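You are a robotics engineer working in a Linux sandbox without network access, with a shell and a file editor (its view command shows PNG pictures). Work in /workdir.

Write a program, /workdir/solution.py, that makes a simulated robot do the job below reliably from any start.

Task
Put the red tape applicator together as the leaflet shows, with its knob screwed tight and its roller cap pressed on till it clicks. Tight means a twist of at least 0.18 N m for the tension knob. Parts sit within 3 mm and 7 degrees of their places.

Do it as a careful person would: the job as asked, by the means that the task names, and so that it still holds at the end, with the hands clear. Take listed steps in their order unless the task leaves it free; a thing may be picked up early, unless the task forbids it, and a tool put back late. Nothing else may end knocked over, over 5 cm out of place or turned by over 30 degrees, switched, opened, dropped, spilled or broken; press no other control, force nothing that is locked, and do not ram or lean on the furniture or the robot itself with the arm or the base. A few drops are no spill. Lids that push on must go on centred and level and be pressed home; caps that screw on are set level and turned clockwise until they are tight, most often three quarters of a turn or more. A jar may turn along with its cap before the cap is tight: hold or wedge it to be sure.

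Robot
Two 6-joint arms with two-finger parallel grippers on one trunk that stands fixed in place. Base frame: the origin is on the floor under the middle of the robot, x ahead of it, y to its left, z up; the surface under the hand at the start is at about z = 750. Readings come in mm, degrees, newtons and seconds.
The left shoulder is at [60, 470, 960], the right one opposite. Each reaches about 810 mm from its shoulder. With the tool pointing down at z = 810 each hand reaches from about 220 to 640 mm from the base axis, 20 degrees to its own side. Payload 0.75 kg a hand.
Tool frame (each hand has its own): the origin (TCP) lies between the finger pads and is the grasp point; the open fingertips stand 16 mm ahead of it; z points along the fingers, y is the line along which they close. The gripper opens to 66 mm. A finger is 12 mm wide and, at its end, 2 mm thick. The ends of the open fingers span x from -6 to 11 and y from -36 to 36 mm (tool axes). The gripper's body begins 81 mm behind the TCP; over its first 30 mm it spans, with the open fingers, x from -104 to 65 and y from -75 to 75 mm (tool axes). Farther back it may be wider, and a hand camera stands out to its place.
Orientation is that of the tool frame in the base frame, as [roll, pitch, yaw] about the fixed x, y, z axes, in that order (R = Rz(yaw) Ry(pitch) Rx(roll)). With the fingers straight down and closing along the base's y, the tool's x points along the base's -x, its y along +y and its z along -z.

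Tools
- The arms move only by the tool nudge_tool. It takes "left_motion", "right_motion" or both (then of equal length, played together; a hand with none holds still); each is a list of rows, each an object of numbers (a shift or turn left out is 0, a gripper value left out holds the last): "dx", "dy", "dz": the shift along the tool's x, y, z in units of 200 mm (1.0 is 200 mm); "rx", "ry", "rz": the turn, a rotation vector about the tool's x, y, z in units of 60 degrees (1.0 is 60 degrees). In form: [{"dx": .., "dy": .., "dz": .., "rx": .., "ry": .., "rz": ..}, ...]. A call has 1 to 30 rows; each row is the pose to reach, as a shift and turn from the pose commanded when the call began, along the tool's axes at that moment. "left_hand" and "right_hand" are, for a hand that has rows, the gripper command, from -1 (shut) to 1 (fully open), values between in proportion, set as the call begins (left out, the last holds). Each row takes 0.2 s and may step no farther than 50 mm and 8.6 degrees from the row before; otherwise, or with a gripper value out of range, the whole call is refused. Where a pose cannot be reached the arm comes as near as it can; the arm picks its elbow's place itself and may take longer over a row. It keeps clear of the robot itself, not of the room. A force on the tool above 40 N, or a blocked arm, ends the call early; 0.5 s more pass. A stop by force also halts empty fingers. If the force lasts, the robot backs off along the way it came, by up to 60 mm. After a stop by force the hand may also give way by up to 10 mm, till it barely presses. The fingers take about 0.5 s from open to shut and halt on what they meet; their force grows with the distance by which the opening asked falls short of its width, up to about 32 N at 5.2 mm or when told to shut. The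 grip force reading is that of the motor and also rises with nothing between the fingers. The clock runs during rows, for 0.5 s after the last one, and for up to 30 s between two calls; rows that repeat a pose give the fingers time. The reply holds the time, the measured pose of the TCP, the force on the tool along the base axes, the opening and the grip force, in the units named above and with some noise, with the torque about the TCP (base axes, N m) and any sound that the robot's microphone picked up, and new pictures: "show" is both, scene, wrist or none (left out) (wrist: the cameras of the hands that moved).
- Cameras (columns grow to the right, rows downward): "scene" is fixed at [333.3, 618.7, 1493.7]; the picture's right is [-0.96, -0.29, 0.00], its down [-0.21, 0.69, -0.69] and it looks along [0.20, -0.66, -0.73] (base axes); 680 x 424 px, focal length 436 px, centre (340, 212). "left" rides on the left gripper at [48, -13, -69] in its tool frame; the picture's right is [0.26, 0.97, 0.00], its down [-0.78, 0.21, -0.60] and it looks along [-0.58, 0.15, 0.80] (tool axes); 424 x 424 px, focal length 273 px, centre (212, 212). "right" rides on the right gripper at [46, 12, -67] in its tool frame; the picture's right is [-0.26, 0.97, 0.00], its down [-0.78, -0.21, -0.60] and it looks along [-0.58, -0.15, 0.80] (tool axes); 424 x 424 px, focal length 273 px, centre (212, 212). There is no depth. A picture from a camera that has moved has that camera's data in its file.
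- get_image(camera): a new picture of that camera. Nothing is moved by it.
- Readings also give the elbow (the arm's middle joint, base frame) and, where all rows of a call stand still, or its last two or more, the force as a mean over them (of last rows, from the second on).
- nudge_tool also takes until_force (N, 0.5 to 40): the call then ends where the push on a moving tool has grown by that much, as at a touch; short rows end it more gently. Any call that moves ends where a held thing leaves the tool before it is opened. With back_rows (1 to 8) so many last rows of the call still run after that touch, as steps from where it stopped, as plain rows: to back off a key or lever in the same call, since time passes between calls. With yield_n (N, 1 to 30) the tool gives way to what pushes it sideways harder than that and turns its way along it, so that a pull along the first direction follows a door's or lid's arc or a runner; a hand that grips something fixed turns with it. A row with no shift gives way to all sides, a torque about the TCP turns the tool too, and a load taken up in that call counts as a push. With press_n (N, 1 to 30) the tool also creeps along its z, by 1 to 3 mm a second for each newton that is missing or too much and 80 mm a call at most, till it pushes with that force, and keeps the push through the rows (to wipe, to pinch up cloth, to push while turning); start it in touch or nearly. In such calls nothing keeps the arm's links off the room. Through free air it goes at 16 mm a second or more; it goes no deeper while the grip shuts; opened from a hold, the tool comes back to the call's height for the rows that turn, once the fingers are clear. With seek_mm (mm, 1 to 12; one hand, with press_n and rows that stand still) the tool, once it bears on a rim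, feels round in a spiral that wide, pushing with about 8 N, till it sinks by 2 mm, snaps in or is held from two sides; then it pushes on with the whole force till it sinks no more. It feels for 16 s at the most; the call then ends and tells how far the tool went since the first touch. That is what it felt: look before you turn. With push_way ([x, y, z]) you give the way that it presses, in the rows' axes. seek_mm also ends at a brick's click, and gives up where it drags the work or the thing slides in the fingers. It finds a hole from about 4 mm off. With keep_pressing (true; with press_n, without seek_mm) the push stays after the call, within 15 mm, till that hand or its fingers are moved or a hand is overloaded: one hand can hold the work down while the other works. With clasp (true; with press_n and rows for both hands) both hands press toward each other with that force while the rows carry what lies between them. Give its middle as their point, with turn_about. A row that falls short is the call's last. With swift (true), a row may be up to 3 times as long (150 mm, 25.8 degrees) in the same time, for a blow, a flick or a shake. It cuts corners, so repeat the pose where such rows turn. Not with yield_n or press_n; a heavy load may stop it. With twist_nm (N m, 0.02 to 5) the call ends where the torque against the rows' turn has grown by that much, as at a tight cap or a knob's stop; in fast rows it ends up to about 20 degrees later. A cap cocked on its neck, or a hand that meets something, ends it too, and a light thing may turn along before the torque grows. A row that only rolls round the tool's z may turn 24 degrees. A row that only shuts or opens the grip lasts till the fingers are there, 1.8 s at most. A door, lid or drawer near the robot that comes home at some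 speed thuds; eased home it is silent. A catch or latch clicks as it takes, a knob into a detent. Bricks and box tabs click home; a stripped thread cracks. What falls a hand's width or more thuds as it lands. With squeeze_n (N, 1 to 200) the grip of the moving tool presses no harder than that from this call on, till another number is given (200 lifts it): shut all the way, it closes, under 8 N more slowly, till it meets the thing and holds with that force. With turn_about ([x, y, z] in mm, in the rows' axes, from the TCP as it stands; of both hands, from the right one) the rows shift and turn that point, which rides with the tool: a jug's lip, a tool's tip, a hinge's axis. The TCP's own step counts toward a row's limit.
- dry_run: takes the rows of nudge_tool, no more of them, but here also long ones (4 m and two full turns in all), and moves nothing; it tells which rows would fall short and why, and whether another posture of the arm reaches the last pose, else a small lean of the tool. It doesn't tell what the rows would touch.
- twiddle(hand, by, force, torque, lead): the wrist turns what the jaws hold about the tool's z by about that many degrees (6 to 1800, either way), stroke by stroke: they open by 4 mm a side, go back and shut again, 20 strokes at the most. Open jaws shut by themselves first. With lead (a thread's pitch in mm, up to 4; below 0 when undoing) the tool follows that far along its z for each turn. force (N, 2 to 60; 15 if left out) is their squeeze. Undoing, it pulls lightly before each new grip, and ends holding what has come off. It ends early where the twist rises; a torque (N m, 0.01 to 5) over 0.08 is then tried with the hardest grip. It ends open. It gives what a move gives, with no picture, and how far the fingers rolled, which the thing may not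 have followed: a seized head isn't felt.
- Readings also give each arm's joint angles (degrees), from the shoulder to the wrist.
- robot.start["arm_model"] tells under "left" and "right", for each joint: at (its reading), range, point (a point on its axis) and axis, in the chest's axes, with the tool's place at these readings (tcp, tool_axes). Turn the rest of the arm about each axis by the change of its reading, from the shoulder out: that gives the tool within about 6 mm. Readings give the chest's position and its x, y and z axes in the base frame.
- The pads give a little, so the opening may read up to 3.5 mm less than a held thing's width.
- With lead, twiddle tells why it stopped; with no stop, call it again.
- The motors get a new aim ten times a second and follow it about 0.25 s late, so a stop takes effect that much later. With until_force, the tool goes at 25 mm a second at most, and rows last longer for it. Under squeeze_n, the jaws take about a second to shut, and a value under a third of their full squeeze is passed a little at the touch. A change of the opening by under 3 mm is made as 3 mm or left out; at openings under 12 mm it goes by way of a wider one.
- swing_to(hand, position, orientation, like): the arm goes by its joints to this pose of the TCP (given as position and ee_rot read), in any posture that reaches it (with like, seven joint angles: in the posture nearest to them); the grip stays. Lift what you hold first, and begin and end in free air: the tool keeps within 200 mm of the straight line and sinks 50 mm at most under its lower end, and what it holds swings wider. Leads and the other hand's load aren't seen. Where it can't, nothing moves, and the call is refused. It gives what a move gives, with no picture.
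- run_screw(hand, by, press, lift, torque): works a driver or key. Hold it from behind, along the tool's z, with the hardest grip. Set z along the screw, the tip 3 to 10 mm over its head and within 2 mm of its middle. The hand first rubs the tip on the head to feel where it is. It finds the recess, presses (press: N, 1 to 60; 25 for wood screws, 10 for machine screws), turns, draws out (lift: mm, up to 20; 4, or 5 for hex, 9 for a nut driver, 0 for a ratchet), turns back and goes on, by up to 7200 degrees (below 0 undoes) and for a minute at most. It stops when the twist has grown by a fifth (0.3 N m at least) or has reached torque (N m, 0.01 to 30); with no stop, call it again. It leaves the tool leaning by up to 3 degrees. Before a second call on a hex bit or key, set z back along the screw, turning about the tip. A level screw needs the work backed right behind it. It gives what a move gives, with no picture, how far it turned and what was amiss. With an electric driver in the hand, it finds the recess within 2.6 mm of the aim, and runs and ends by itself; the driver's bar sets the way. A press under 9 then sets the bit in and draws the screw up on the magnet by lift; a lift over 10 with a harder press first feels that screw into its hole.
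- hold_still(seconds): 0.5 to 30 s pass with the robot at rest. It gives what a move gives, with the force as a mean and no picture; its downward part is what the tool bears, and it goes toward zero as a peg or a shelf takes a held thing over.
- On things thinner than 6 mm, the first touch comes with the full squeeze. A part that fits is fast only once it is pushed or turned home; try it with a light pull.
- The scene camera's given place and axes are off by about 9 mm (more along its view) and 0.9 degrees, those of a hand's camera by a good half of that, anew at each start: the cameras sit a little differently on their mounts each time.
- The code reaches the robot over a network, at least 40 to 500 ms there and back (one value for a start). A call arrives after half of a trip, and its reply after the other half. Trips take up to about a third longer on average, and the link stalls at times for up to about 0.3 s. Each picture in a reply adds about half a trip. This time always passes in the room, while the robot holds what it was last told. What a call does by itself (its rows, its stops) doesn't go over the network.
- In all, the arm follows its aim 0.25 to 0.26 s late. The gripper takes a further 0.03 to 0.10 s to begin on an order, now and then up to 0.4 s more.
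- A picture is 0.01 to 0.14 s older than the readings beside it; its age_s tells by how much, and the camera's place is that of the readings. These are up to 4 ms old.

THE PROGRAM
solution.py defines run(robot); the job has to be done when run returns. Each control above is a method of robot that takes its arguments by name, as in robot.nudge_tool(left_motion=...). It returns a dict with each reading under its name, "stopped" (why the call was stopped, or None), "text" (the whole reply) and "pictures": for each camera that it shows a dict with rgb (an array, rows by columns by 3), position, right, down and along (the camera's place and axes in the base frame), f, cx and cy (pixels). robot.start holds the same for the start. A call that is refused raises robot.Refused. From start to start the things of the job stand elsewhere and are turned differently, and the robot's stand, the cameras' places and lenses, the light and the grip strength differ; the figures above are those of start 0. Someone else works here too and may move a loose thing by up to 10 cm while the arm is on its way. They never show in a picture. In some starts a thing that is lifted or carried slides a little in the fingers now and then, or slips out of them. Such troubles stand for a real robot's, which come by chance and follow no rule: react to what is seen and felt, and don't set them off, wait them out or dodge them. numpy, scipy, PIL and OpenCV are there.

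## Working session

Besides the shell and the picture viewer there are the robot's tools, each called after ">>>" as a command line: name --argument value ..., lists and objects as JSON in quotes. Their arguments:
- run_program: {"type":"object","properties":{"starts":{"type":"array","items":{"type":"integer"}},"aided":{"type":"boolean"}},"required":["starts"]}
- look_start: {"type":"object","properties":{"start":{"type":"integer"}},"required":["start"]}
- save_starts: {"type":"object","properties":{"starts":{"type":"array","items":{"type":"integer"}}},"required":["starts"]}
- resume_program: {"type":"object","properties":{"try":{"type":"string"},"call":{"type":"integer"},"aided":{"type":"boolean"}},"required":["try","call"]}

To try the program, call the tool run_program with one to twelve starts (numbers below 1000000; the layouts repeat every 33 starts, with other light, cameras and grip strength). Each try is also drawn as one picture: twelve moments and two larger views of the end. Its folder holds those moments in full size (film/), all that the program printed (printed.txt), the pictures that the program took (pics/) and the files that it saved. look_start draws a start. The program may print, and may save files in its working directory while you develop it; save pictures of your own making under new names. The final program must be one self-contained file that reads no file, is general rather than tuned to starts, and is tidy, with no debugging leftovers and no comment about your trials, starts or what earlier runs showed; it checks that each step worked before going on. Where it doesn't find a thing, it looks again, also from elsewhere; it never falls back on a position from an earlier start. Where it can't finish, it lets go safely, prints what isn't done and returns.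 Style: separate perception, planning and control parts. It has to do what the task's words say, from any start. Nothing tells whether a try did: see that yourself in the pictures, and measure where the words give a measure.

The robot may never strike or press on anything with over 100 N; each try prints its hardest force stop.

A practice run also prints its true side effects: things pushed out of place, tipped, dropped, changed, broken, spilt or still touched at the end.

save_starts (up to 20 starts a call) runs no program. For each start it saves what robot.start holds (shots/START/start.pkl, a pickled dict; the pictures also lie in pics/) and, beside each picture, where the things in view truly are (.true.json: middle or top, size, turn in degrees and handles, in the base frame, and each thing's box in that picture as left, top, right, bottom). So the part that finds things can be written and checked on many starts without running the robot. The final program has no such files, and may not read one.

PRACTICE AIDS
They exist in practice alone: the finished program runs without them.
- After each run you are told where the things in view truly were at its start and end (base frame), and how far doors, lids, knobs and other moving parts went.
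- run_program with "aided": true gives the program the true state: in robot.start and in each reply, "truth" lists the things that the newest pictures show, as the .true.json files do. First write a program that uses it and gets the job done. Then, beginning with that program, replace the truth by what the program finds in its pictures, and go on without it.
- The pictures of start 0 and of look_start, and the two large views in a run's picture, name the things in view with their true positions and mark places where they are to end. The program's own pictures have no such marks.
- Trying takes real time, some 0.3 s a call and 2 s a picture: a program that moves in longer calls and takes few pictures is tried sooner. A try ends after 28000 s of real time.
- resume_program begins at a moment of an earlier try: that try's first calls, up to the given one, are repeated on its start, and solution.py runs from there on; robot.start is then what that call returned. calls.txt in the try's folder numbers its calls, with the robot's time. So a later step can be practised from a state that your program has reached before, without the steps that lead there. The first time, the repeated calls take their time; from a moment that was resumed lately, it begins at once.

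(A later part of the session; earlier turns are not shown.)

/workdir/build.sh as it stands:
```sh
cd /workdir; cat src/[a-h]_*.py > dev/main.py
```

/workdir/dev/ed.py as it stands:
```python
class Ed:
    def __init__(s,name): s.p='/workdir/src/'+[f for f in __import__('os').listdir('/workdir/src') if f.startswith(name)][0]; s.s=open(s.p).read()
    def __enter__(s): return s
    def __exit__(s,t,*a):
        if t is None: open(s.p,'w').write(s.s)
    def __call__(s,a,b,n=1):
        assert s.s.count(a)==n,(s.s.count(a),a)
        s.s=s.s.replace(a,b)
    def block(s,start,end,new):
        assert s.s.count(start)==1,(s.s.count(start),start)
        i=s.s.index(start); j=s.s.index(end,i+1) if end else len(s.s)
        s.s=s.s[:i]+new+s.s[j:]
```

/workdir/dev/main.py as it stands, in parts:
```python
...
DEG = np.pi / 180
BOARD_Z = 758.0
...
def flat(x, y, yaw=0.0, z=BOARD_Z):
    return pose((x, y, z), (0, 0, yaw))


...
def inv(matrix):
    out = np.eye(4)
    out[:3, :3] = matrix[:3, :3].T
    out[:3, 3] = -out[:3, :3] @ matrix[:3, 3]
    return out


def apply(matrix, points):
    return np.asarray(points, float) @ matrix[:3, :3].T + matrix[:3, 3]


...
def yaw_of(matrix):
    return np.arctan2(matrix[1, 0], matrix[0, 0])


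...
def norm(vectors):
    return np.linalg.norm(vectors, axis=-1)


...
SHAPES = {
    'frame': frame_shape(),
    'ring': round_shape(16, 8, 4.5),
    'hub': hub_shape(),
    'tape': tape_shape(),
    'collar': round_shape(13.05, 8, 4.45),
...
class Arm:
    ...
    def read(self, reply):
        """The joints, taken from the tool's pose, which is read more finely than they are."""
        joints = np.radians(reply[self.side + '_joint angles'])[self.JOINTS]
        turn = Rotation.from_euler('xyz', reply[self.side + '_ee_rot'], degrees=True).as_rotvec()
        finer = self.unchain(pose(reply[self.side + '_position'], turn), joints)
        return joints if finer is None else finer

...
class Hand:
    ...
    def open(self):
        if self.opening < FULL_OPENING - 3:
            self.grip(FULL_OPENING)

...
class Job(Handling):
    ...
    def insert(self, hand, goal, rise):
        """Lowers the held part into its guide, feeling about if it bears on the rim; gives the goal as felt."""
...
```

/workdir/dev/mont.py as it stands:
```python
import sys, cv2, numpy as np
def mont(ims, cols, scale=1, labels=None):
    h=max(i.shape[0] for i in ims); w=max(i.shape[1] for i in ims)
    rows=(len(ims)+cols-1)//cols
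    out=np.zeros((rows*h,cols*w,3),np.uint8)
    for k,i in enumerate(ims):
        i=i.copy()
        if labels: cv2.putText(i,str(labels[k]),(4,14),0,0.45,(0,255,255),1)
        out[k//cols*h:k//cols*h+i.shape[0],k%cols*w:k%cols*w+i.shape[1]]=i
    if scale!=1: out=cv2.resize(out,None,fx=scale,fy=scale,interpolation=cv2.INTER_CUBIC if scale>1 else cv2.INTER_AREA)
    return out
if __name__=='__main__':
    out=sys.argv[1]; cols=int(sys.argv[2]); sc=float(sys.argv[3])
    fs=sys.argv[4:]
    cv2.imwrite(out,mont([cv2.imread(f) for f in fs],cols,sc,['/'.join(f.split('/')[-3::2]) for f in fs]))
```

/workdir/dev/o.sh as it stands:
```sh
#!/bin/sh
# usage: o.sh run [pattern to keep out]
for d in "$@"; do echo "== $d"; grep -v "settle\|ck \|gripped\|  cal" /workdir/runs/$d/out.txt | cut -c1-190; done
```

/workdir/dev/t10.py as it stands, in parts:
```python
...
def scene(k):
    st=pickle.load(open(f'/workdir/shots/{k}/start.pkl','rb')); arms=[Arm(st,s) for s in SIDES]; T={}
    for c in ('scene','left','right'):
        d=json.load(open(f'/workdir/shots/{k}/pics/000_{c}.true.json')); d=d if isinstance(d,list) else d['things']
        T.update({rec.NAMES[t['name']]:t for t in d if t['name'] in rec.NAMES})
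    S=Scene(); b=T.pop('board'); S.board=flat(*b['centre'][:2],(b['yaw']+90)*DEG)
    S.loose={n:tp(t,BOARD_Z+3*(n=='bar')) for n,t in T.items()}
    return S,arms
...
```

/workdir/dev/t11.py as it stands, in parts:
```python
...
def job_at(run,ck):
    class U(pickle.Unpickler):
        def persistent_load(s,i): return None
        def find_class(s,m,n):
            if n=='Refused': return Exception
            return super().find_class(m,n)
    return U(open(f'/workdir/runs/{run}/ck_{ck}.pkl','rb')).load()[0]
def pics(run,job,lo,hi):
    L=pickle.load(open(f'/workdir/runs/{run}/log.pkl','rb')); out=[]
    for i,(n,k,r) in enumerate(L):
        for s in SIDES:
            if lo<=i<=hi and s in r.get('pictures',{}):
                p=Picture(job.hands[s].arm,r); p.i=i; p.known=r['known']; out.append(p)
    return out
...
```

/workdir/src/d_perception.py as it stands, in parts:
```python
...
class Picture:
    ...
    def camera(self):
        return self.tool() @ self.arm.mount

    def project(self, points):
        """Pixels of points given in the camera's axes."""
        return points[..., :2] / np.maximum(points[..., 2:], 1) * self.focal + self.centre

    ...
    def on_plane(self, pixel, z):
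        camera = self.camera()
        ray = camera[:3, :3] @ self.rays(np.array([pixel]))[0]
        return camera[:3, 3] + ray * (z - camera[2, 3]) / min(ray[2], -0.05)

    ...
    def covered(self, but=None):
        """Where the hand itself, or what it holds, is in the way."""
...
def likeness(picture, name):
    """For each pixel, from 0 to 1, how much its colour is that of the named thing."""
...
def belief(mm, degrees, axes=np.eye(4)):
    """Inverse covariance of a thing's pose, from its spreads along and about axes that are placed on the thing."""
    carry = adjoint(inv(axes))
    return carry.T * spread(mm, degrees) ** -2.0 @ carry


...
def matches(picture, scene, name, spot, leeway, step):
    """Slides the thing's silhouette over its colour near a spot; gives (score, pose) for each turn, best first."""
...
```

```bash
cd /workdir && python3 - <<'E'
import sys; sys.path.insert(0,'dev')
from ed import Ed
with Ed('d') as r:
    r.block('def matches(','        fresh = all(','''def matches(picture, scene, name, guesses, leeway):
    """Slides the thing's silhouette over its colour, from each guess; gives (score, pose) pairs, the best first."""
    shape, back, clear = SHAPES[name], inv(picture.camera()), np.float32(~picture.covered())
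    pad, found = 450, []
    like, clear = np.pad(likeness(picture, name) * clear, pad), np.pad(clear, pad)
    layers = [(solid.corners, 1.0) for solid in shape.solids]
    if name == 'frame':
        layers += [(apply(seat, SHAPES[part].corners), 0.0) for part, seat in scene.mounted.items()]
    for guess in guesses:
        seen = back @ guess
        middle = apply(seen, (0, 0, shape.height / 4))
        scale = picture.focal / max(middle[2], 50)
        reach, band = min(int(leeway * scale) + 1, 150), int(np.clip(0.2 * shape.radius, 4, 12) * scale) + 1
        layers.sort(key=lambda layer: (layer[0][:, 2].max() > 5, -norm(apply(seen, layer[0].mean(0)))))
        clouds = [picture.project(apply(seen, corners)) for corners, _ in layers]
        low, high = np.vstack(clouds).min(0).astype(int) - band - 1, np.vstack(clouds).max(0).astype(int) + band + 2
        (x0, y0), (x1, y1) = low - reach + pad, high + reach + pad
        if min(x0, y0) < 0 or max(x1, y1) > len(like):
            continue
        inside, whole = np.zeros((2, *(high - low)[::-1]), np.float32)
        for cloud, (_, value) in zip(clouds, layers):
            hull = cv2.convexHull(((cloud - 0.5 - low) * 8).astype(np.int32))
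            cv2.fillConvexPoly(inside, hull, value, shift=3)
            cv2.fillConvexPoly(whole, hull, 1.0, shift=3)
        score = 0
        for sign, stamp in ((1, inside), (-1, cv2.dilate(whole, np.ones((2 * band + 1,) * 2)) - inside)):
            filled, shown = (cv2.matchTemplate(image[y0:y1, x0:x1], stamp, cv2.TM_CCORR) for image in (like, clear))
            score = score + sign * filled / (0.85 * shown + 0.15 * stamp.sum() + 1e-6)
        _, best, _, shift = cv2.minMaxLoc(score)
        spot = picture.on_plane(picture.project(middle) + shift - reach, BOARD_Z + shape.height / 4)
        found.append((best, flat(*spot[:2], yaw_of(guess))))
    return sorted(found, key=lambda entry: -entry[0])


def turned(name, spot, step):
    """The thing's poses on this spot, in steps of so many degrees."""
    return [flat(*spot, yaw) for yaw in np.arange(0, SHAPES[name].period or DEG, step * DEG)]


def locate(picture, scene, name, spot, rough=False):
    """The best fit of a thing that stands near this spot, or None; rough is for an arm not yet calibrated."""
    shape, fits, guesses = SHAPES[name], [], turned(name, spot, 30)
    prior = belief(25, 7) if rough else belief((6, 6, 1.5), (0.4, 0.4, 8))
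    coarse = (24, 18, 14, 12, 10, 8, 6, 5, 4, 3)[0 if rough else 3 if name == 'frame' else 7:]
    tries, apart = (9, 5 * DEG) if name == 'hub' else (4, min(25 * DEG, shape.period / 4))
    for leeway in (100, 40) if name == 'frame' else [max(0.7 * shape.radius, 8)]:
        guesses = [place for _, place in matches(picture, scene, name, guesses, leeway)]
    guesses = turned(name, guesses[0][:2, 3], 10) if guesses else []
    for score, place in matches(picture, scene, name, guesses, max(0.3 * shape.radius, 5)):
''')
E
sh build.sh; OMP_NUM_THREADS=1 python3 dev/t11.py | sed 's/np.float64//g; s/array//g' | cut -c1-130 | head -18
```

```text
327 [None, (([377.3, -23.7, 758. ]), -101, 572, (0.94), (0.94))] 2.6
331 [(([377.1, -23.1, 757.6]), -101, 276, (0.94), (0.92)), (([377.1, -23.1, 757.6]), -101, 276, (0.94), (0.92))] 1.6
334 [(([376.7, -23.1, 757.8]), -101, 202, (0.97), (0.97)), (([376.7, -23.1, 757.8]), -101, 202, (0.97), (0.97))] 1.4
336 [None, None] 1.2
339 [None, None] 2.1
341 [(([377.4, -23.2, 757.5]), -101, 276, (0.97), (0.89)), (([377.4, -23.2, 757.5]), -101, 276, (0.97), (0.89))] 2.0
343 [(([377.2, -23.4, 756.9]), -101, 230, (0.95), (0.91)), (([377.2, -23.4, 756.9]), -101, 230, (0.95), (0.91))] 1.5
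346 [(([377.1, -23.3, 757.7]), -101, 211, (0.94), (0.92)), (([377.1, -23.3, 757.7]), -101, 211, (0.94), (0.92))] 1.5
349 [(([376.9, -23.4, 758.4]), -101, 232, (0.85), (0.84)), (([376.9, -23.4, 758.4]), -101, 232, (0.85), (0.84))] 1.3
352 [(([377.2, -23.1, 758.2]), -101, 183, (0.91), (0.89)), None] 1.4
355 [None, None] 1.2
358 [None, None] 0.9
361 [None, None] 1.4
364 [(([377.1, -23.7, 758. ]), -101, 192, (0.69), (0.7)), (([377.1, -23.7, 758. ]), -101, 193, (0.69), (0.69))] 1.2
366 [None, None] 0.1
368 [None, None] 0.7
371 [None, None] 2.3
373 [(([377. , -23.3, 757.7]), -101, 285, (0.94), (0.88)), (([377. , -23.3, 757.7]), -101, 285, (0.94), (0.88))] 2.1
```

```bash
cd /workdir && cat > dev/t12.py <<'E'
from t11 import *
job=job_at('018_start3',336); sc=job.scene; sc.loose['frame']=flat(381.6,-4.6,-90*DEG)
ims=[]
for p in pics('018_start3',job,325,352):
    if p.i in (327,336,339,352):
        g=turned('frame',(381.6,-4.6),30)
        for lw in (100,40):
            m=matches(p,sc,'frame',g,lw); g=[q for _,q in m]
            print(p.i,[(round(s,2),tuple(q[:2,3].round().astype(int).tolist()),round(yaw_of(q)/DEG)) for s,q in m[:5]])
        ims+=[p.raw[...,::-1],np.dstack([(likeness(p,'frame')*255).astype(np.uint8)]*3)]
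cv2.imwrite('v/m.png',mont(ims,4,0.7))
E
OMP_NUM_THREADS=1 python3 dev/t12.py
```

```text
327 [(0.73, (376, -29), -90), (0.52, (371, -102), 0), (0.52, (399, -25), -120), (0.51, (369, -102), 30), (0.51, (357, -52), -60)]
327 [(0.69, (375, -29), -90), (0.67, (367, -116), 30), (0.55, (356, -107), 0), (0.5, (358, -51), -60), (0.5, (333, -30), 180)]
336 [(0.58, (382, -28), -90), (0.41, (395, -19), -120), (0.37, (492, -92), 30), (0.35, (481, -92), 150), (0.34, (448, -112), 120)]
336 [(0.55, (465, -92), 30), (0.54, (385, -22), -90), (0.44, (438, -113), 120), (0.41, (394, -19), -120), (0.39, (366, -116), 0)]
339 [(0.71, (372, -36), -90), (0.68, (389, -14), -120), (0.64, (439, -96), 120), (0.63, (346, -65), -30), (0.61, (352, -55), -60)]
339 [(0.76, (436, -91), 120), (0.72, (370, -23), -90), (0.7, (390, -11), -120), (0.65, (430, -99), 90), (0.61, (341, -70), -30)]
352 [(0.57, (380, -26), -90), (0.41, (395, -19), -120), (0.38, (490, -92), 30), (0.35, (483, -93), 150), (0.33, (448, -111), 120)]
352 [(0.56, (465, -93), 30), (0.53, (385, -22), -90), (0.44, (438, -113), 120), (0.42, (393, -20), -120), (0.39, (516, -37), 180)]
```

View /workdir/v/m.png

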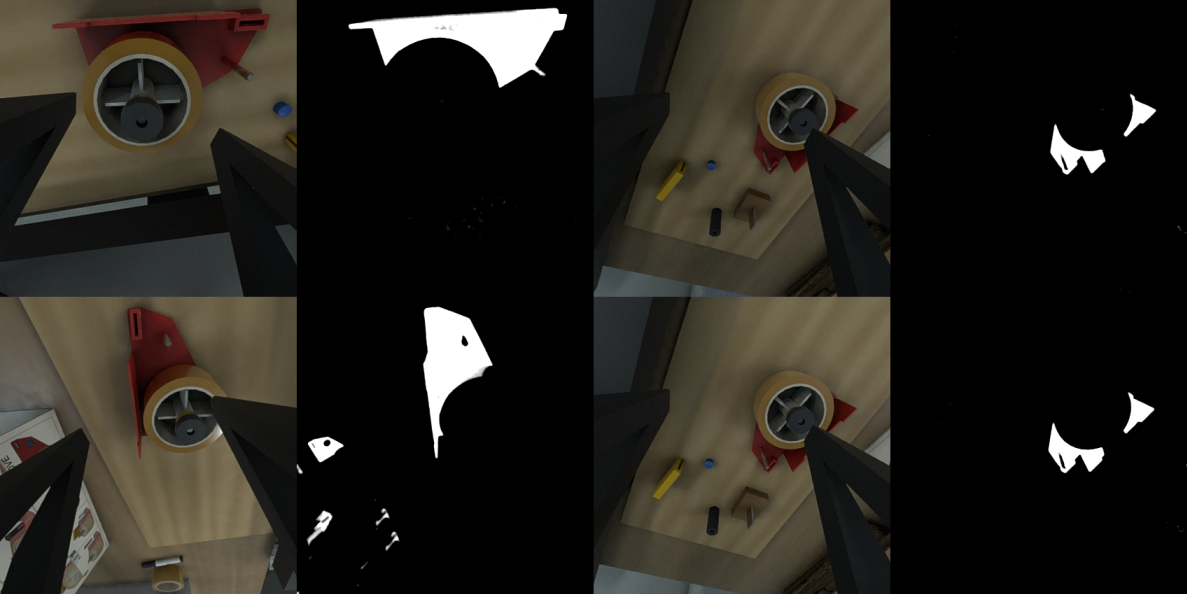

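```bash
cd /workdir && python3 - <<'E'
import sys; sys.path.insert(0,'dev')
from ed import Ed
with Ed('d') as r:
    r('''int(np.clip(0.2 * shape.radius, 4, 12) * scale) + 1
''','''int((45 if name == 'frame' else max(0.2 * shape.radius, 4)) * scale) + 1
''')
    r.block("        score = 0\n        for sign, stamp","        _, best, _, shift",'''        stamps = inside, cv2.dilate(whole, np.ones((2 * band + 1,) * 2)) - inside
        filled, shown = ([cv2.matchTemplate(image[y0:y1, x0:x1], stamp, cv2.TM_CCORR) for stamp in stamps]
                         for image in (like, clear))
        sizes = [0.85 * part + 0.15 * stamp.sum() + 1e-6 for part, stamp in zip(shown, stamps)]
        score = filled[0] / (sizes[0] + filled[1]) if name == 'frame' else filled[0] / sizes[0] - filled[1] / sizes[1]
''')
    r("shape, fits, guesses = SHAPES[name], [], turned(name, spot, 30)","shape, fits, guesses = SHAPES[name], [], turned(name, spot, 20)")
    r("guesses = [place for _, place in matches(picture, scene, name, guesses, leeway)]","guesses = [place for _, place in matches(picture, scene, name, guesses, leeway)[:8]]")
E
sh build.sh; OMP_NUM_THREADS=1 python3 dev/t11.py | sed 's/np.float64//g; s/array//g' | cut -c1-130 | head -18; cat dev/t9.py | head -40
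```

```text
327 [None, (([377.3, -23.7, 758. ]), -101, 572, (0.94), (0.94))] 3.1
331 [(([377.1, -23.1, 757.6]), -101, 276, (0.94), (0.92)), (([377.1, -23.1, 757.6]), -101, 276, (0.94), (0.92))] 2.4
334 [(([376.7, -23.1, 757.8]), -101, 202, (0.97), (0.97)), (([376.7, -23.1, 757.8]), -101, 202, (0.97), (0.97))] 2.2
336 [(([377.2, -22.9, 758.3]), -101, 183, (0.87), (0.87)), (([377.2, -22.9, 758.3]), -101, 183, (0.87), (0.87))] 1.8
339 [(([377.4, -23.5, 757.9]), -101, 320, (0.95), (0.89)), (([377.4, -23.5, 757.9]), -101, 320, (0.95), (0.88))] 2.7
341 [(([377.4, -23.2, 757.5]), -101, 276, (0.97), (0.89)), (([377.4, -23.2, 757.5]), -101, 276, (0.97), (0.89))] 2.8
343 [(([377.2, -23.4, 756.9]), -101, 230, (0.95), (0.91)), (([377.2, -23.4, 756.9]), -101, 230, (0.95), (0.91))] 2.3
346 [(([377.1, -23.3, 757.7]), -101, 211, (0.94), (0.92)), (([377.1, -23.3, 757.7]), -101, 211, (0.94), (0.92))] 2.2
349 [(([376.9, -23.4, 758.4]), -101, 232, (0.85), (0.84)), (([376.9, -23.4, 758.4]), -101, 232, (0.85), (0.84))] 1.9
352 [(([377.2, -23.1, 758.2]), -101, 183, (0.91), (0.89)), (([377.2, -23.1, 758.2]), -101, 183, (0.91), (0.88))] 1.8
355 [None, None] 1.1
358 [None, None] 1.3
361 [None, None] 1.7
364 [(([377.1, -23.7, 758. ]), -101, 193, (0.69), (0.69)), (([377.1, -23.7, 758. ]), -101, 193, (0.69), (0.69))] 1.5
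366 [None, None] 0.1
368 [None, None] 0.7
371 [(([377.2, -23.6, 757.3]), -101, 324, (0.97), (0.89)), (([377.2, -23.6, 757.3]), -101, 324, (0.97), (0.89))] 2.7
373 [(([377. , -23.3, 757.7]), -101, 285, (0.94), (0.88)), (([377. , -23.3, 757.7]), -101, 285, (0.94), (0.88))] 2.7
from load import *
L=pickle.load(open(f'/workdir/runs/{sys.argv[1]}/log.pkl','rb')); a=Arm(L[0][2],'left'); j=a.read(L[0][2])
aim=j+np.array([0,-.72-.9*np.sin(j[1]),-.52,0,0,0])*DEG
lo,hi=int(sys.argv[2]),int(sys.argv[3])
for i,(n,k,r) in enumerate(L[:hi]):
    if 'left_motion' not in k: continue
    P=a.chain(aim)[0]; new=aim
    for w in k['left_motion']: new=a.unchain(P@twist(np.array(list(w.values()))*spread(200,60)),new)
    q=a.read(r)
    f=lambda v:' '.join('%5.2f'%x for x in v/DEG)
    if i>=lo and abs(new-aim).max()<4*DEG: print(i,len(k['left_motion']),'daim',f(new-aim),'| dq',f(q-j),'| lead',f(new-q))
    aim,j=new,q
```

>>> run_program --starts '[1,3,4,5]' --aided true

```text
start 1: the program ran to its end; ended at 895 s after 451 calls; force stops 0; side effects: none; picture: runs/019_start1/film.png
truly, at the start (base frame, mm): applicator frame middle [482.0, 56.0, 799.0], turned 64.0 degrees; brake ring middle [475.0, 323.0, 762.0], turned -15.0 degrees; tape hub middle [554.0, 225.0, 784.0], turned 54.0 degrees; parcel tape middle [276.0, 309.0, 782.0], turned -154.0 degrees; pressure collar middle [396.0, 234.0, 762.0], turned 63.0 degrees; press roller middle [277.0, -95.0, 785.0], turned 112.0 degrees; tear bar middle [461.0, -174.0, 792.0], turned -91.0 degrees; palm grip middle [416.0, -105.0, 779.0], turned -23.0 degrees; tension knob middle [266.0, 196.0, 766.0], turned -112.0 degrees; roller cap middle [294.0, -226.0, 765.0], turned 59.0 degrees; applicator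 board middle [405.0, 62.0, 754.0], turned -91.0 degrees; slotted holder middle [463.0, -174.0, 768.0], turned -91.0 degrees
truly, at the end (base frame, mm): applicator frame middle [323.0, 2.0, 799.0], turned -94.0 degrees; tape hub middle [313.0, 28.0, 795.0], turned -5.0 degrees; parcel tape middle [313.0, 28.0, 796.0], turned -169.0 degrees; pressure collar middle [314.0, 28.0, 826.0], turned 40.0 degrees; press roller middle [330.0, -56.0, 788.0], turned 107.0 degrees; palm grip middle [374.0, 20.0, 801.0], turned 86.0 degrees; tension knob middle [314.0, 29.0, 838.0], turned -112.0 degrees; slotted holder middle [463.0, -175.0, 768.0], turned -91.0 degrees
truly, parts that move: flat cup carton first short base flap turns from 90 (shut) to 0 (open) degrees: 0.1 at the start, 0.1 to 0.1 on the way, 0.1 at the end; used tissue carton first short base flap turns from 90 (shut) to 0 (open) degrees: -8.8 at the start, -8.8 to -8.8 on the way, -8.8 at the end; flat biscuit carton first short base flap turns from 90 (shut) to 0 (open) degrees: 0.1 at the start, 0.1 to 0.1 on the way, 0.1 at the end; flat cup carton second long base flap turns from 90 (shut) to 0 (open) degrees: 0 at the start, 0 to 0 on the way, 0 at the end; flat sock carton second long base flap turns from 90 (shut) to 0 (open) degrees: -0 at the start, -0 to -0 on the way, -0 at the end; used tissue carton second long base flap turns from 90 (shut) to 0 (open) degrees: -0 at the start, -0 to -0 on the way, -0 at the end; used tissue carton first long base flap turns from 90 (shut) to 0 (open) degrees: -9.8 at the start, -9.8 to -9.8 on the way, -9.8 at the end; flat sock carton first long base flap turns from 90 (shut) to 0 (open) degrees: 0 at the start, 0 to 0 on the way, 0 at the end

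start 3: the program ran to its end; ended at 874 s after 472 calls; force stops 0; side effects: none; picture: runs/019_start3/film.png
truly, at the start (base frame, mm): applicator frame middle [396.0, 24.0, 799.0], turned -90.0 degrees; brake ring middle [250.0, 228.0, 762.0], turned -56.0 degrees; tape hub middle [400.0, 200.0, 784.0], turned -90.0 degrees; parcel tape middle [343.0, 361.0, 782.0], turned 19.0 degrees; pressure collar middle [284.0, 77.0, 762.0], turned -34.0 degrees; press roller middle [358.0, -255.0, 785.0], turned 80.0 degrees; tear bar middle [413.0, -205.0, 792.0], turned -90.0 degrees; palm grip middle [250.0, -196.0, 779.0], turned 77.0 degrees; tension knob middle [513.0, 19.0, 766.0], turned 113.0 degrees; roller cap middle [303.0, -148.0, 765.0], turned -117.0 degrees; slotted holder middle [415.0, -205.0, 768.0], turned -90.0 degrees; applicator board middle [355.0, 30.0, 754.0], turned -90.0 degrees; applicator leaflet middle [686.0, 164.0, 883.0], turned -100.0 degrees; flat cup carton first short base flap middle [714.0, -221.0, 786.0], turned to 0.1 degrees (shut 90.0, open 0.0); marker pen middle [505.0, 525.0, 759.0], turned 7.0 degrees; used tissue carton first short base flap middle [742.0, -207.0, 818.0], turned to -8.8 degrees (shut 90.0, open 0.0)
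truly, at the end (base frame, mm): applicator frame middle [374.0, -15.0, 799.0], turned -104.0 degrees; tape hub middle [369.0, 13.0, 795.0], turned -104.0 degrees; parcel tape middle [368.0, 13.0, 796.0], turned -15.0 degrees; pressure collar middle [369.0, 13.0, 826.0], turned -37.0 degrees; tear bar middle [399.0, -93.0, 791.0], turned -104.0 degrees; palm grip middle [427.0, -5.0, 801.0], turned 76.0 degrees; tension knob middle [369.0, 13.0, 838.0], turned 115.0 degrees; slotted holder middle [415.0, -206.0, 768.0], turned -90.0 degrees
truly, parts that move: flat cup carton first short base flap turns from 90 (shut) to 0 (open) degrees: 0.1 at the start, 0.1 to 0.1 on the way, 0.1 at the end; used tissue carton first short base flap turns from 90 (shut) to 0 (open) degrees: -8.8 at the start, -8.8 to -8.8 on the way, -8.8 at the end; flat sock carton first short base flap turns from 90 (shut) to 0 (open) degrees: 0 at the start, 0 to 0 on the way, 0 at the end; flat biscuit carton first short base flap turns from 90 (shut) to 0 (open) degrees: 0.1 at the start, 0.1 to 0.1 on the way, 0.1 at the end; used tissue carton second long base flap turns from 90 (shut) to 0 (open) degrees: -0 at the start, -0 to -0 on the way, -0 at the end; flat cup carton second long base flap turns from 90 (shut) to 0 (open) degrees: 0 at the start, 0 to 0 on the way, 0 at the end; used tissue carton first long base flap turns from 90 (shut) to 0 (open) degrees: -9.8 at the start, -9.8 to -9.8 on the way, -9.8 at the end; flat biscuit carton first long base flap turns from 90 (shut) to 0 (open) degrees: 0 at the start, 0 to 0 on the way, 0 at the end
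Setback: the frame is not where it was.

start 4: the program ran to its end; ended at 985 s after 460 calls; force stops 0; side effects: none; picture: runs/019_start4/film.png
truly, at the start (base frame, mm): applicator frame middle [522.0, -1.0, 799.0], turned 8.0 degrees; brake ring middle [297.0, 55.0, 762.0], turned 60.0 degrees; tape hub middle [424.0, 190.0, 784.0], turned 174.0 degrees; parcel tape middle [440.0, 338.0, 782.0], turned 168.0 degrees; pressure collar middle [297.0, 205.0, 762.0], turned -34.0 degrees; press roller middle [329.0, -168.0, 785.0], turned -5.0 degrees; tear bar middle [469.0, -250.0, 792.0], turned -91.0 degrees; palm grip middle [539.0, -206.0, 779.0], turned -93.0 degrees; tension knob middle [322.0, 138.0, 766.0], turned 147.0 degrees; roller cap middle [527.0, -323.0, 765.0], turned 141.0 degrees; slotted holder middle [471.0, -250.0, 768.0], turned -91.0 degrees; applicator board middle [417.0, -13.0, 754.0], turned -91.0 degrees; flat cup carton first short base flap middle [764.0, -271.0, 786.0], turned to 0.1 degrees (shut 90.0, open 0.0); used tissue carton first short base flap middle [792.0, -257.0, 818.0], turned to -8.8 degrees (shut 90.0, open 0.0); applicator leaflet middle [750.0, 90.0, 883.0], turned -92.0 degrees; flat tea carton first short base flap middle [768.0, -273.0, 774.0], turned to 0.1 degrees (shut 90.0, open 0.0)
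truly, at the end (base frame, mm): applicator frame middle [393.0, 3.0, 799.0], turned -108.0 degrees; tape hub middle [390.0, 30.0, 795.0], turned 162.0 degrees; parcel tape middle [390.0, 30.0, 796.0], turned 122.0 degrees; pressure collar middle [390.0, 31.0, 826.0], turned -52.0 degrees; press roller middle [385.0, -55.0, 788.0], turned -3.0 degrees; tear bar middle [412.0, -77.0, 791.0], turned -109.0 degrees; palm grip middle [447.0, 8.0, 801.0], turned -108.0 degrees; tension knob middle [390.0, 31.0, 838.0], turned 110.0 degrees; roller cap middle [385.0, -55.0, 822.0], turned -166.0 degrees; slotted holder middle [471.0, -251.0, 768.0], turned -91.0 degrees; marker pen middle [555.0, 475.0, 759.0], turned 7.0 degrees; new tape roll middle [555.0, 565.0, 774.0], turned -90.0 degrees
truly, parts that move: flat cup carton first short base flap turns from 90 (shut) to 0 (open) degrees: 0.1 at the start, 0.1 to 0.1 on the way, 0.1 at the end; used tissue carton first short base flap turns from 90 (shut) to 0 (open) degrees: -8.8 at the start, -8.8 to -8.8 on the way, -8.8 at the end; flat tea carton first short base flap turns from 90 (shut) to 0 (open) degrees: 0.1 at the start, 0.1 to 0.1 on the way, 0.1 at the end; used tissue carton second long base flap turns from 90 (shut) to 0 (open) degrees: -0 at the start, -0 to -0 on the way, -0 at the end; flat biscuit carton first short base flap turns from 90 (shut) to 0 (open) degrees: 0.1 at the start, 0.1 to 0.1 on the way, 0.1 at the end; flat cup carton second long base flap turns from 90 (shut) to 0 (open) degrees: 0 at the start, 0 to 0 on the way, 0 at the end; used tissue carton first long base flap turns from 90 (shut) to 0 (open) degrees: -9.8 at the start, -9.8 to -9.8 on the way, -9.8 at the end; flat sock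 carton first long base flap turns from 90 (shut) to 0 (open) degrees: 0 at the start, 0 to 0 on the way, 0 at the end

start 5: the program ran to its end; ended at 969 s after 430 calls; force stops 0; side effects: none; picture: runs/019_start5/film.png
truly, at the start (base frame, mm): applicator frame middle [506.0, -49.0, 799.0], turned 92.0 degrees; brake ring middle [492.0, 246.0, 762.0], turned -42.0 degrees; tape hub middle [461.0, 129.0, 784.0], turned 61.0 degrees; parcel tape middle [309.0, 328.0, 782.0], turned -161.0 degrees; pressure collar middle [410.0, 37.0, 762.0], turned 165.0 degrees; press roller middle [297.0, -231.0, 785.0], turned 60.0 degrees; tear bar middle [463.0, -255.0, 792.0], turned -90.0 degrees; palm grip middle [340.0, -129.0, 779.0], turned -34.0 degrees; tension knob middle [265.0, 209.0, 766.0], turned 51.0 degrees; roller cap middle [410.0, -150.0, 765.0], turned -156.0 degrees; applicator board middle [405.0, -20.0, 754.0], turned -90.0 degrees; slotted holder middle [465.0, -255.0, 768.0], turned -90.0 degrees
truly, at the end (base frame, mm): applicator frame middle [313.0, -21.0, 818.0], turned -113.0 degrees; tape hub middle [313.0, 5.0, 806.0], turned 73.0 degrees; parcel tape middle [313.0, 6.0, 806.0], turned 162.0 degrees; pressure collar middle [312.0, 13.0, 835.0], turned 127.0 degrees; press roller middle [297.0, -232.0, 785.0], turned 60.0 degrees; tear bar middle [464.0, -256.0, 792.0], turned -90.0 degrees; palm grip middle [341.0, -132.0, 779.0], turned -33.0 degrees; tension knob middle [311.0, 17.0, 847.0], turned -38.0 degrees; applicator board middle [405.0, -21.0, 754.0], turned -90.0 degrees; slotted holder middle [465.0, -256.0, 768.0], turned -90.0 degrees; applicator leaflet middle [736.0, 122.0, 883.0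], turned -86.0 degrees
truly, parts that move: used tissue carton first short base flap turns from 90 (shut) to 0 (open) degrees: -8.8 at the start, -8.8 to -8.8 on the way, -8.8 at the end; flat cup carton first short base flap turns from 90 (shut) to 0 (open) degrees: 0.1 at the start, 0.1 to 0.1 on the way, 0.1 at the end; used tissue carton second long base flap turns from 90 (shut) to 0 (open) degrees: -0 at the start, -0 to -0 on the way, -0 at the end; flat cup carton second long base flap turns from 90 (shut) to 0 (open) degrees: 0 at the start, 0 to 0 on the way, 0 at the end; flat biscuit carton first short base flap turns from 90 (shut) to 0 (open) degrees: 0.1 at the start, 0.1 to 0.1 on the way, 0.1 at the end; used tissue carton first long base flap turns from 90 (shut) to 0 (open) degrees: -9.8 at the start, -9.8 to -9.8 on the way, -9.8 at the end; flat sock carton first long base flap turns from 90 (shut) to 0 (open) degrees: 0 at the start, 0 to 0 on the way, 0 at the end; flat biscuit carton first long base flap turns from 90 (shut) to 0 (open) degrees: 0 at the start, 0 to 0 on the way, 0 at the end
Setback: the hub is not between the fingers.
Setback: the knob is not between the fingers.
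Setback: the knob is not where it was.
Setback: the knob is not where it was.
Setback: the knob is not between the fingers.
Setback: the knob is not where it was.
```

```bash
cd /workdir && cat > dev/sum.py <<'E'
import sys,re,glob,os
for pat in sys.argv[1:]:
  for d in sorted(glob.glob(f'/workdir/runs/{pat}*')):
    if not os.path.exists(d+'/out.txt'): continue
    L=open(d+'/out.txt').read().splitlines(); print('==',os.path.basename(d),L[-1]); cur=None; out=[]
    for l in L:
        w=l.split()
        if not w: continue
        if 'MOUNT' in l:
            cur=dict(n=w[2],i=w[0],feel=0,after=[],x=[],tilt=[]); out.append(cur)
        elif 'Error' in l or 'File' in l or 'Trouble' in l: print('   ',l[:150])
        elif cur is None:
            if 'search' in l or 'SETBACK' in l: print('   ',l[:120])
        elif ' feel ' in l: cur['feel']+=1
        elif ' after ' in l: cur['after'].append(re.sub(r' T\[.*','',l.split('after ')[1]))
        elif ' take ' in l: cur['tilt'].append(w[2][:3]+w[3][0].upper()+w[5][:-3])
        elif ' tight ' in l: cur['tight']=w[3]
        elif 'SETBACK' in l or 'stopped' in l: cur['x'].append(w[0]+' '+' '.join(w[1:])[:70])
        elif ' search ' in l: cur['tilt'].append('?'+w[2][:3])
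        elif ' heard ' in l: cur['tilt'].append('<'+w[2]+'>')
        elif 'sits False' in l: cur['x'].append('NOT SITTING')
    ok=[]
    for c in out:
        if c['x'] or len(c['after'])!=1 or '-v' in os.environ.get('V',''): print('  ',c['i'],c['n'],' '.join(c['tilt']),'feel',c['feel'],c.get('tight',''),'|'.join(c['after']),c['x'])
        else: ok.append(f"{c['n']}:{','.join(t[3:] if t[:3]==c['n'][:3] else t for t in c['tilt'])}"+(f" f{c['feel']}" if c['feel']>1 else '')+(' T'+c['tight'] if 'tight' in c else ''))
    print('   ok',' | '.join(ok))
E
python3 dev/sum.py 019; grep -h after runs/019_start[134]/out.txt | cut -c1-125
```

```text
== 019_start1 451 end t 895.30
   394 bar barR0 feel 1  [-0.9 0.7 0.4 0.3 -1.5 -2.8] 40 0.38 0.47|[-0.7 -0.9 1.6 2.9 0.9 -0.3] 55 0.87 0.82 []
   ok ring:fraL21,?fra,L0 | hub:L0,?hub,L0 | tape:L0 | collar:L0 | knob:L0 T0.43 | roller:R0 | cap:R0,<snap> | grip:R7
== 019_start3 472 end t 874.00
   409 bar barR0 feel 0   ['423 SETBACK the frame is not where it was']
   423 bar ?fra feel 1  [1.5 0.4 -0.5 0.8 1.9 -0.4] 50 0.58 0.42|[0.5 0.3 0.1 0.6 0.2 -1.2] 54 0.19 0.41|[-0.5 0.7 -0.9 1.3 2.0 0.6] 50 0.76 0.52 ['NOT SITTING']
   ok ring:fraL0,?fra,L0 | hub:L0 | tape:L0 | collar:L0 | knob:L21,L0 f3 T0.33 | roller:R0 | cap:R0,<snap> | grip:R14
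== 019_start4 460 end t 984.60
   192 knob knoL0 feel 1 0.37 [0.3 -0.2 0.9 -0.0 -1.5 -6.8] 130 0.59 0.57|[0.1 0.1 -0.0 0.5 -0.9 -1.8] 115 0.58 0.62|[-0.6 -0.8 1.2 -0.3 -0.8 -7.0] 113 0.73 0.67 []
   398 bar barR0 feel 1  [1.6 0.2 -0.3 0.8 1.5 -0.7] 48 0.52 0.48|[-0.5 0.3 -0.6 1.3 2.0 -0.7] 51 0.11 0.39|[0.0 0.1 -0.8 0.4 -0.4 -0.8] 51 0.69 0.49 ['NOT SITTING']
   ok ring:fraL28,?fra,L0,?rin,L0 | hub:L0 | tape:L0 | collar:L0 | roller:R0 | cap:R0,<snap> | grip:R14
== 019_start5 430 end t 968.20
      File "solution.py", line 34, in run
      File "/workdir/dev/main.py", line 1738, in run
      File "/workdir/dev/main.py", line 1744, in assemble
      File "/workdir/dev/main.py", line 1733, in persist
        raise Trouble('too many setbacks')
    main.Trouble: too many setbacks
   108 hub hubL0 feel 0   ['121 stopped: stopped in row 6 (left hand): the held thing left the tool; t', '121 SETBACK the hub is not between the fingers']
   214 knob knoL0 ?kno knoL0 feel 4 0.00  ['377 SETBACK the knob is not between the fingers']
   379 knob  feel 0   ['385 SETBACK the knob is not where it was']
   386 knob ?fra feel 0   ['394 SETBACK the knob is not where it was']
   395 knob ?fra feel 0 0.07  ['422 SETBACK the knob is not between the fingers']
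   424 knob  feel 0   ['430 SETBACK the knob is not where it was']
   ok ring:fraR14,?fra,L0 | hub:?hub,L0 | tape:L0 | collar:L0
108   after [-0.4 0.5 2.9 -0.1 -2.9 0.2] 63 1.00 1.00 T[307 43 761 y-58 t0] T[318 16 758 y-91 t0]
136   after [0.5 -0.4 1.0 0.4 -0.1 -0.1] 393 0.99 0.98 T[307 42 769 y-1 t0] T[318 16 758 y-91 t0]
167   after [1.7 -0.0 -0.1 0.3 -0.4 0.9] 465 1.00 1.00 T[308 41 772 y-165 t0] T[318 16 758 y-91 t0]
197   after [-0.1 -0.4 0.7 -0.3 -0.6 -0.6] 88 0.80 0.77 T[307 42 822 y45 t0] T[318 16 758 y-91 t0]
336   after [-0.3 -0.7 0.5 -0.2 -0.3 3.0] 139 0.85 0.80 T[313 26 830 y-113 t0] T[322 0 758 y-95 t0]
366   after [0.6 -0.8 -0.4 -1.2 -0.7 -0.8] 73 0.95 0.96 T[330 -56 761 y107 t0] T[323 2 758 y-94 t0]
394   after [0.3 0.3 3.4 -0.2 -0.3 1.6] 53 1.00 1.00 T[330 -56 815 y61 t0] T[323 2 758 y-94 t0]
425   after [-0.9 0.7 0.4 0.3 -1.5 -2.8] 40 0.38 0.47 T[358 -70 761 y-95 t3] T[323 2 758 y-94 t0]
427   after [-0.7 -0.9 1.6 2.9 0.9 -0.3] 55 0.87 0.82 T[358 -70 761 y-95 t3] T[323 2 758 y-94 t0]
450   after [0.3 0.5 0.4 0.5 0.3 -0.1] 130 0.95 0.93 T[374 20 780 y86 t0] T[323 2 758 y-94 t0]
101   after [0.4 0.3 1.0 1.1 -0.7 0.1] 44 1.00 1.00 T[368 24 761 y-56 t0] T[378 -2 758 y-90 t0]
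127   after [-0.1 0.2 0.7 0.4 0.0 0.1] 380 0.99 0.98 T[368 24 769 y-90 t0] T[378 -2 758 y-90 t0]
153   after [-0.2 -1.0 -0.1 0.3 -0.1 1.3] 458 1.00 1.00 T[366 23 772 y-1 t0] T[378 -2 758 y-90 t0]
177   after [0.3 -0.2 0.6 -1.5 -1.2 -0.8] 78 0.86 0.85 T[367 23 822 y-24 t0] T[378 -2 758 y-90 t0]
352   after [-0.1 -0.7 0.6 -0.2 -0.1 -3.9] 135 0.83 0.77 T[369 11 830 y115 t0] T[373 -16 758 y-104 t0]
379   after [0.6 -0.0 0.0 -1.1 -0.7 2.7] 76 0.98 0.95 T[370 -72 761 y95 t0] T[374 -15 758 y-104 t0]
409   after [-0.2 -0.0 2.4 0.2 0.3 -1.6] 57 1.00 0.95 T[371 -73 815 y-111 t0] T[374 -15 758 y-104 t0]
440   after [1.5 0.4 -0.5 0.8 1.9 -0.4] 50 0.58 0.42 T[399 -93 761 y-104 t3] T[374 -15 758 y-104 t0]
442   after [0.5 0.3 0.1 0.6 0.2 -1.2] 54 0.19 0.41 T[399 -93 761 y-104 t3] T[374 -15 758 y-104 t0]
444   after [-0.5 0.7 -0.9 1.3 2.0 0.6] 50 0.76 0.52 T[399 -93 761 y-104 t3] T[374 -15 758 y-104 t0]
471   after [0.4 0.6 0.1 0.3 0.3 -0.0] 124 0.97 0.96 T[427 -5 780 y76 t0] T[374 -15 758 y-104 t0]
114   after [-0.3 -0.1 3.1 1.4 -2.6 2.5] 61 0.98 0.98 T[385 37 761 y83 t0] T[396 12 758 y-91 t0]
138   after [0.4 0.0 1.2 0.4 -0.0 -0.4] 389 0.98 0.95 T[386 37 769 y178 t0] T[396 11 758 y-91 t0]
166   after [1.0 -0.0 0.0 0.1 -0.0 -0.8] 499 0.90 0.91 T[386 37 772 y139 t0] T[396 11 758 y-91 t0]
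192   after [-0.4 0.7 0.0 -1.4 -3.7 -1.6] 84 0.72 0.69 T[386 38 822 y-35 t0] T[396 11 758 y-91 t0]
340   after [0.3 -0.2 0.9 -0.0 -1.5 -6.8] 130 0.59 0.57 T[389 30 830 y110 t0] T[392 2 758 y-108 t0]
342   after [0.1 0.1 -0.0 0.5 -0.9 -1.8] 115 0.58 0.62 T[389 30 830 y110 t0] T[392 2 758 y-108 t0]
346   after [-0.6 -0.8 1.2 -0.3 -0.8 -7.0] 113 0.73 0.67 T[389 30 830 y110 t0] T[392 2 758 y-108 t0]
373   after [0.2 0.3 0.4 -0.4 -0.4 -2.7] 97 0.95 0.91 T[384 -56 761 y-3 t0] T[392 2 758 y-108 t0]
398   after [-0.3 -0.1 2.6 0.3 0.2 0.5] 58 1.00 0.95 T[385 -55 815 y-166 t0] T[393 3 758 y-108 t0]
427   after [1.6 0.2 -0.3 0.8 1.5 -0.7] 48 0.52 0.48 T[412 -77 761 y-109 t3] T[393 3 758 y-108 t0]
429   after [-0.5 0.3 -0.6 1.3 2.0 -0.7] 51 0.11 0.39 T[412 -77 761 y-109 t3] T[393 3 758 y-108 t0]
431   after [0.0 0.1 -0.8 0.4 -0.4 -0.8] 51 0.69 0.49 T[412 -77 761 y-109 t3] T[393 3 758 y-108 t0]
459   after [-0.3 0.1 0.3 0.4 0.7 -0.1] 132 0.87 0.86 T[447 8 780 y-108 t0] T[393 3 758 y-108 t0]
```

```bash
cd /workdir && dev/o.sh 019_start5 | awk '($1>=108 && $1<=135) || ($1>=214 && $1<=386)' | grep -v "in hand" | awk '!/tight/ || NR%4==0' | cut -c1-160 | head -90; dev/o.sh 019_start3 | awk '$1>=420 && $1<=427'; grep "frame to" runs/019_start5/out.txt; python3 dev/mont.py v/m.png 4 0.6 runs/019_start5/pics/$(ls runs/019_start5/pics | grep png | awk -F_ '$1>=121' | head -1) $(ls runs/019_start5/pics/*.png | awk -F'[/_]' '$5>=235 && $5<=400' | head -15)
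```

```text
108   seen frame ([314.0 9.6 758.3] -93.52 439 0.95 0.94) T[310 3 758 y-94 t0]
108   after [0.2 0.1 1.6 -1.1 -1.8 -0.1] 69 0.98 0.99 T[300 30 761 y-76 t0] T[310 3 758 y-94 t0]
108   sits True
108 MOUNT hub
108  take hub left tilt 0.00 price 0.20 [464.8 136.4 758.0]
110   seen hub ([463.8 136.4 758.9] 61.68 450 0.95 0.94) T[461 129 758 y61 t0]
121    stopped: stopped in row 6 (left hand): the held thing left the tool; the commanded pose is now the measured one
121 SETBACK the hub is not between the fingers
123 MOUNT hub
125   search hub [461.7 138.3 758.0] [461.6 137.6 759.7] T[459 131 758 y79 t0]
125  take hub left tilt 0.00 price 0.06 [461.6 137.6 758.0]
128   seen hub ([461.3 137.8 758.8] 79.49 457 0.94 0.95) T[459 131 758 y79 t0]
214   seen frame ([313.6 7.9 758.3] -93.11 320 0.96 0.91) T[309 2 758 y-94 t0]
214   after [-0.1 0.1 0.1 2.0 -3.2 -1.0] 78 0.87 0.85 T[300 28 822 y145 t0] T[309 2 758 y-94 t0]
214   sits True
214 MOUNT knob
214  take knob left tilt 0.00 price 0.03 [267.9 213.3 758.0]
216   seen knob None T[265 209 758 y51 t0]
218   search knob [267.9 213.3 758.0] [267.2 213.8 757.6] T[265 209 758 y51 t0]
218  take knob left tilt 0.00 price 0.03 [267.2 213.8 758.0]
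220   seen knob ([267.0 214.0 758.4] 20.71 151 0.99 0.92) T[265 209 758 y51 t0]
230   seen frame ([313.1 7.8 758.7] -93.21 128 0.95 0.95) T[309 2 758 y-94 t0]
236    feel [0.0 0.0] [1.0 -1.2 -0.8] (0.80 0.50 9.20)
237    feel [0.0 0.0] [1.3 -1.2 -0.7] (5.60 -12.70 0.80)
238    feel [0.0 2.0] [1.3 -1.1 -0.7] (5.10 -12.40 1.30)
239    feel [0.0 2.0] [-0.6 1.4 -2.8] (4.80 -12.60 -1.00)
240    turn 0 -134.88 0.12 [303.7 40.5 837.5] (-2.50 3.70 -2.10)
244    knob [-0.3 -0.5 0.9] 0.27 0.87 0.74 T[299 36 837 y-90 t0] T[306 8 758 y-99 t0]
250    turn 0.41 -134.66 0.13 [304.8 39.0 836.4] (-1.70 2.70 7.40)
254    knob [-1.2 -0.2 0.7] -0.25 0.91 0.84 T[300 34 836 y-1 t0] T[307 7 758 y-99 t0]
260    turn 1.16 -134.80 0.20 [304.4 38.6 835.5] (1.60 -4.00 8.70)
264    knob [-0.3 -0.5 0.8] 4.68 0.86 0.77 T[300 34 835 y125 t0] T[307 6 758 y-100 t0]
271    turn 1.82 -134.75 0.11 [305.7 37.3 833.8] (-0.30 1.90 7.40)
275    knob [-0.8 -0.5 0.9] 0.31 0.86 0.78 T[301 32 834 y-151 t0] T[308 5 758 y-100 t0]
281    turn 2.59 -134.59 0.13 [306.3 35.2 832.7] (-3.30 4.60 5.60)
285    knob [-1.4 0.2 0.9] 4.32 0.87 0.83 T[301 31 833 y-56 t0] T[307 3 758 y-100 t0]
290    turn 3.33 -134.64 0.16 [306.0 34.8 834.0] (-2.50 6.10 9.40)
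294    knob [-1.4 -0.4 0.7] 0.30 0.92 0.86 T[301 30 833 y59 t0] T[307 2 758 y-101 t0]
300    turn 4.01 -135.16 0.15 [306.9 33.6 831.3] (-2.20 2.50 6.30)
304    knob [-1.0 -0.4 0.7] 0.23 0.76 0.73 T[302 29 832 y178 t0] T[308 1 758 y-101 t0]
312    turn 4.68 -123.55 0.19 [306.7 33.8 830.3] (-3.10 4.40 6.30)
316    knob [0.3 -0.7 0.7] 0.63 0.94 0.87 T[303 28 831 y-78 t0] T[309 1 758 y-101 t0]
323    tight 101.32 0.00 [307.4 31.2 830.1] (-3.60 7.50 11.00)
327    tight 68.99 0.04 [307.3 31.3 829.9] (-0.80 1.70 13.00)
331    tight 37.41 0.06 [307.3 31.6 829.5] (-6.10 11.30 11.10)
335    tight 5.04 0.00 [307.6 31.7 829.1] (-2.60 6.30 8.70)
339    tight -26.76 -0.02 [308.4 31.5 829.0] (2.00 -2.60 11.20)
343    tight -58.43 0.04 [309.1 31.2 828.8] (-2.00 5.10 10.10)
347    tight -90.44 0.07 [309.5 30.8 828.5] (3.00 -4.10 9.20)
351    tight -122.81 -0.01 [309.7 30.2 828.5] (-4.10 5.50 6.40)
357    knob [-1.3 -0.5 1.0] -2.02 0.77 0.71 T[304 25 830 y22 t0] T[310 -3 758 y-102 t0]
362    tight 121.59 0.05 [308.0 27.2 828.8] (0.80 -0.30 11.60)
366    tight 89.68 0.09 [307.5 27.9 828.7] (-4.80 10.90 9.40)
370    tight 72.80 0.18 [307.7 27.2 824.7] (-5.50 8.10 14.40)
374    tight 61.28 0.30 [309.4 25.0 821.8] (-0.60 0.30 15.20)
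377 SETBACK the knob is not between the fingers
379 MOUNT knob
385    knob [0.0 0.4 -0.7] -0.99 0.12 0.10 T[309 20 830 y-30 t0] T[314 -8 758 y-104 t0]
385 SETBACK the knob is not where it was
386 MOUNT knob
420   in hand [0.1 -0.3 -0.1] [-0.9 -0.3 0.3] 54 0.92 0.93 1.50
423   in hand [0.1 -0.2 -0.1] [-0.6 -0.2 0.1] 53 0.95 0.94 1.50
423   seen frame None T[374 -15 758 y-104 t0]
423 SETBACK the frame is not where it was
423 MOUNT bar
425   search frame [376.5 -13.7 758.0] [376.9 -13.6 756.9] T[374 -15 758 y-104 t0]
427   in hand [-0.1 0.1 0.0] [-0.1 -0.0 0.2] 53 0.97 0.96 1.50
427   seen frame ([377.3 -14.1 757.7] -103.98 63 1.00 1.00) T[374 -15 758 y-104 t0]
44 frame to [320.0 10.0] -90.00 ()
```

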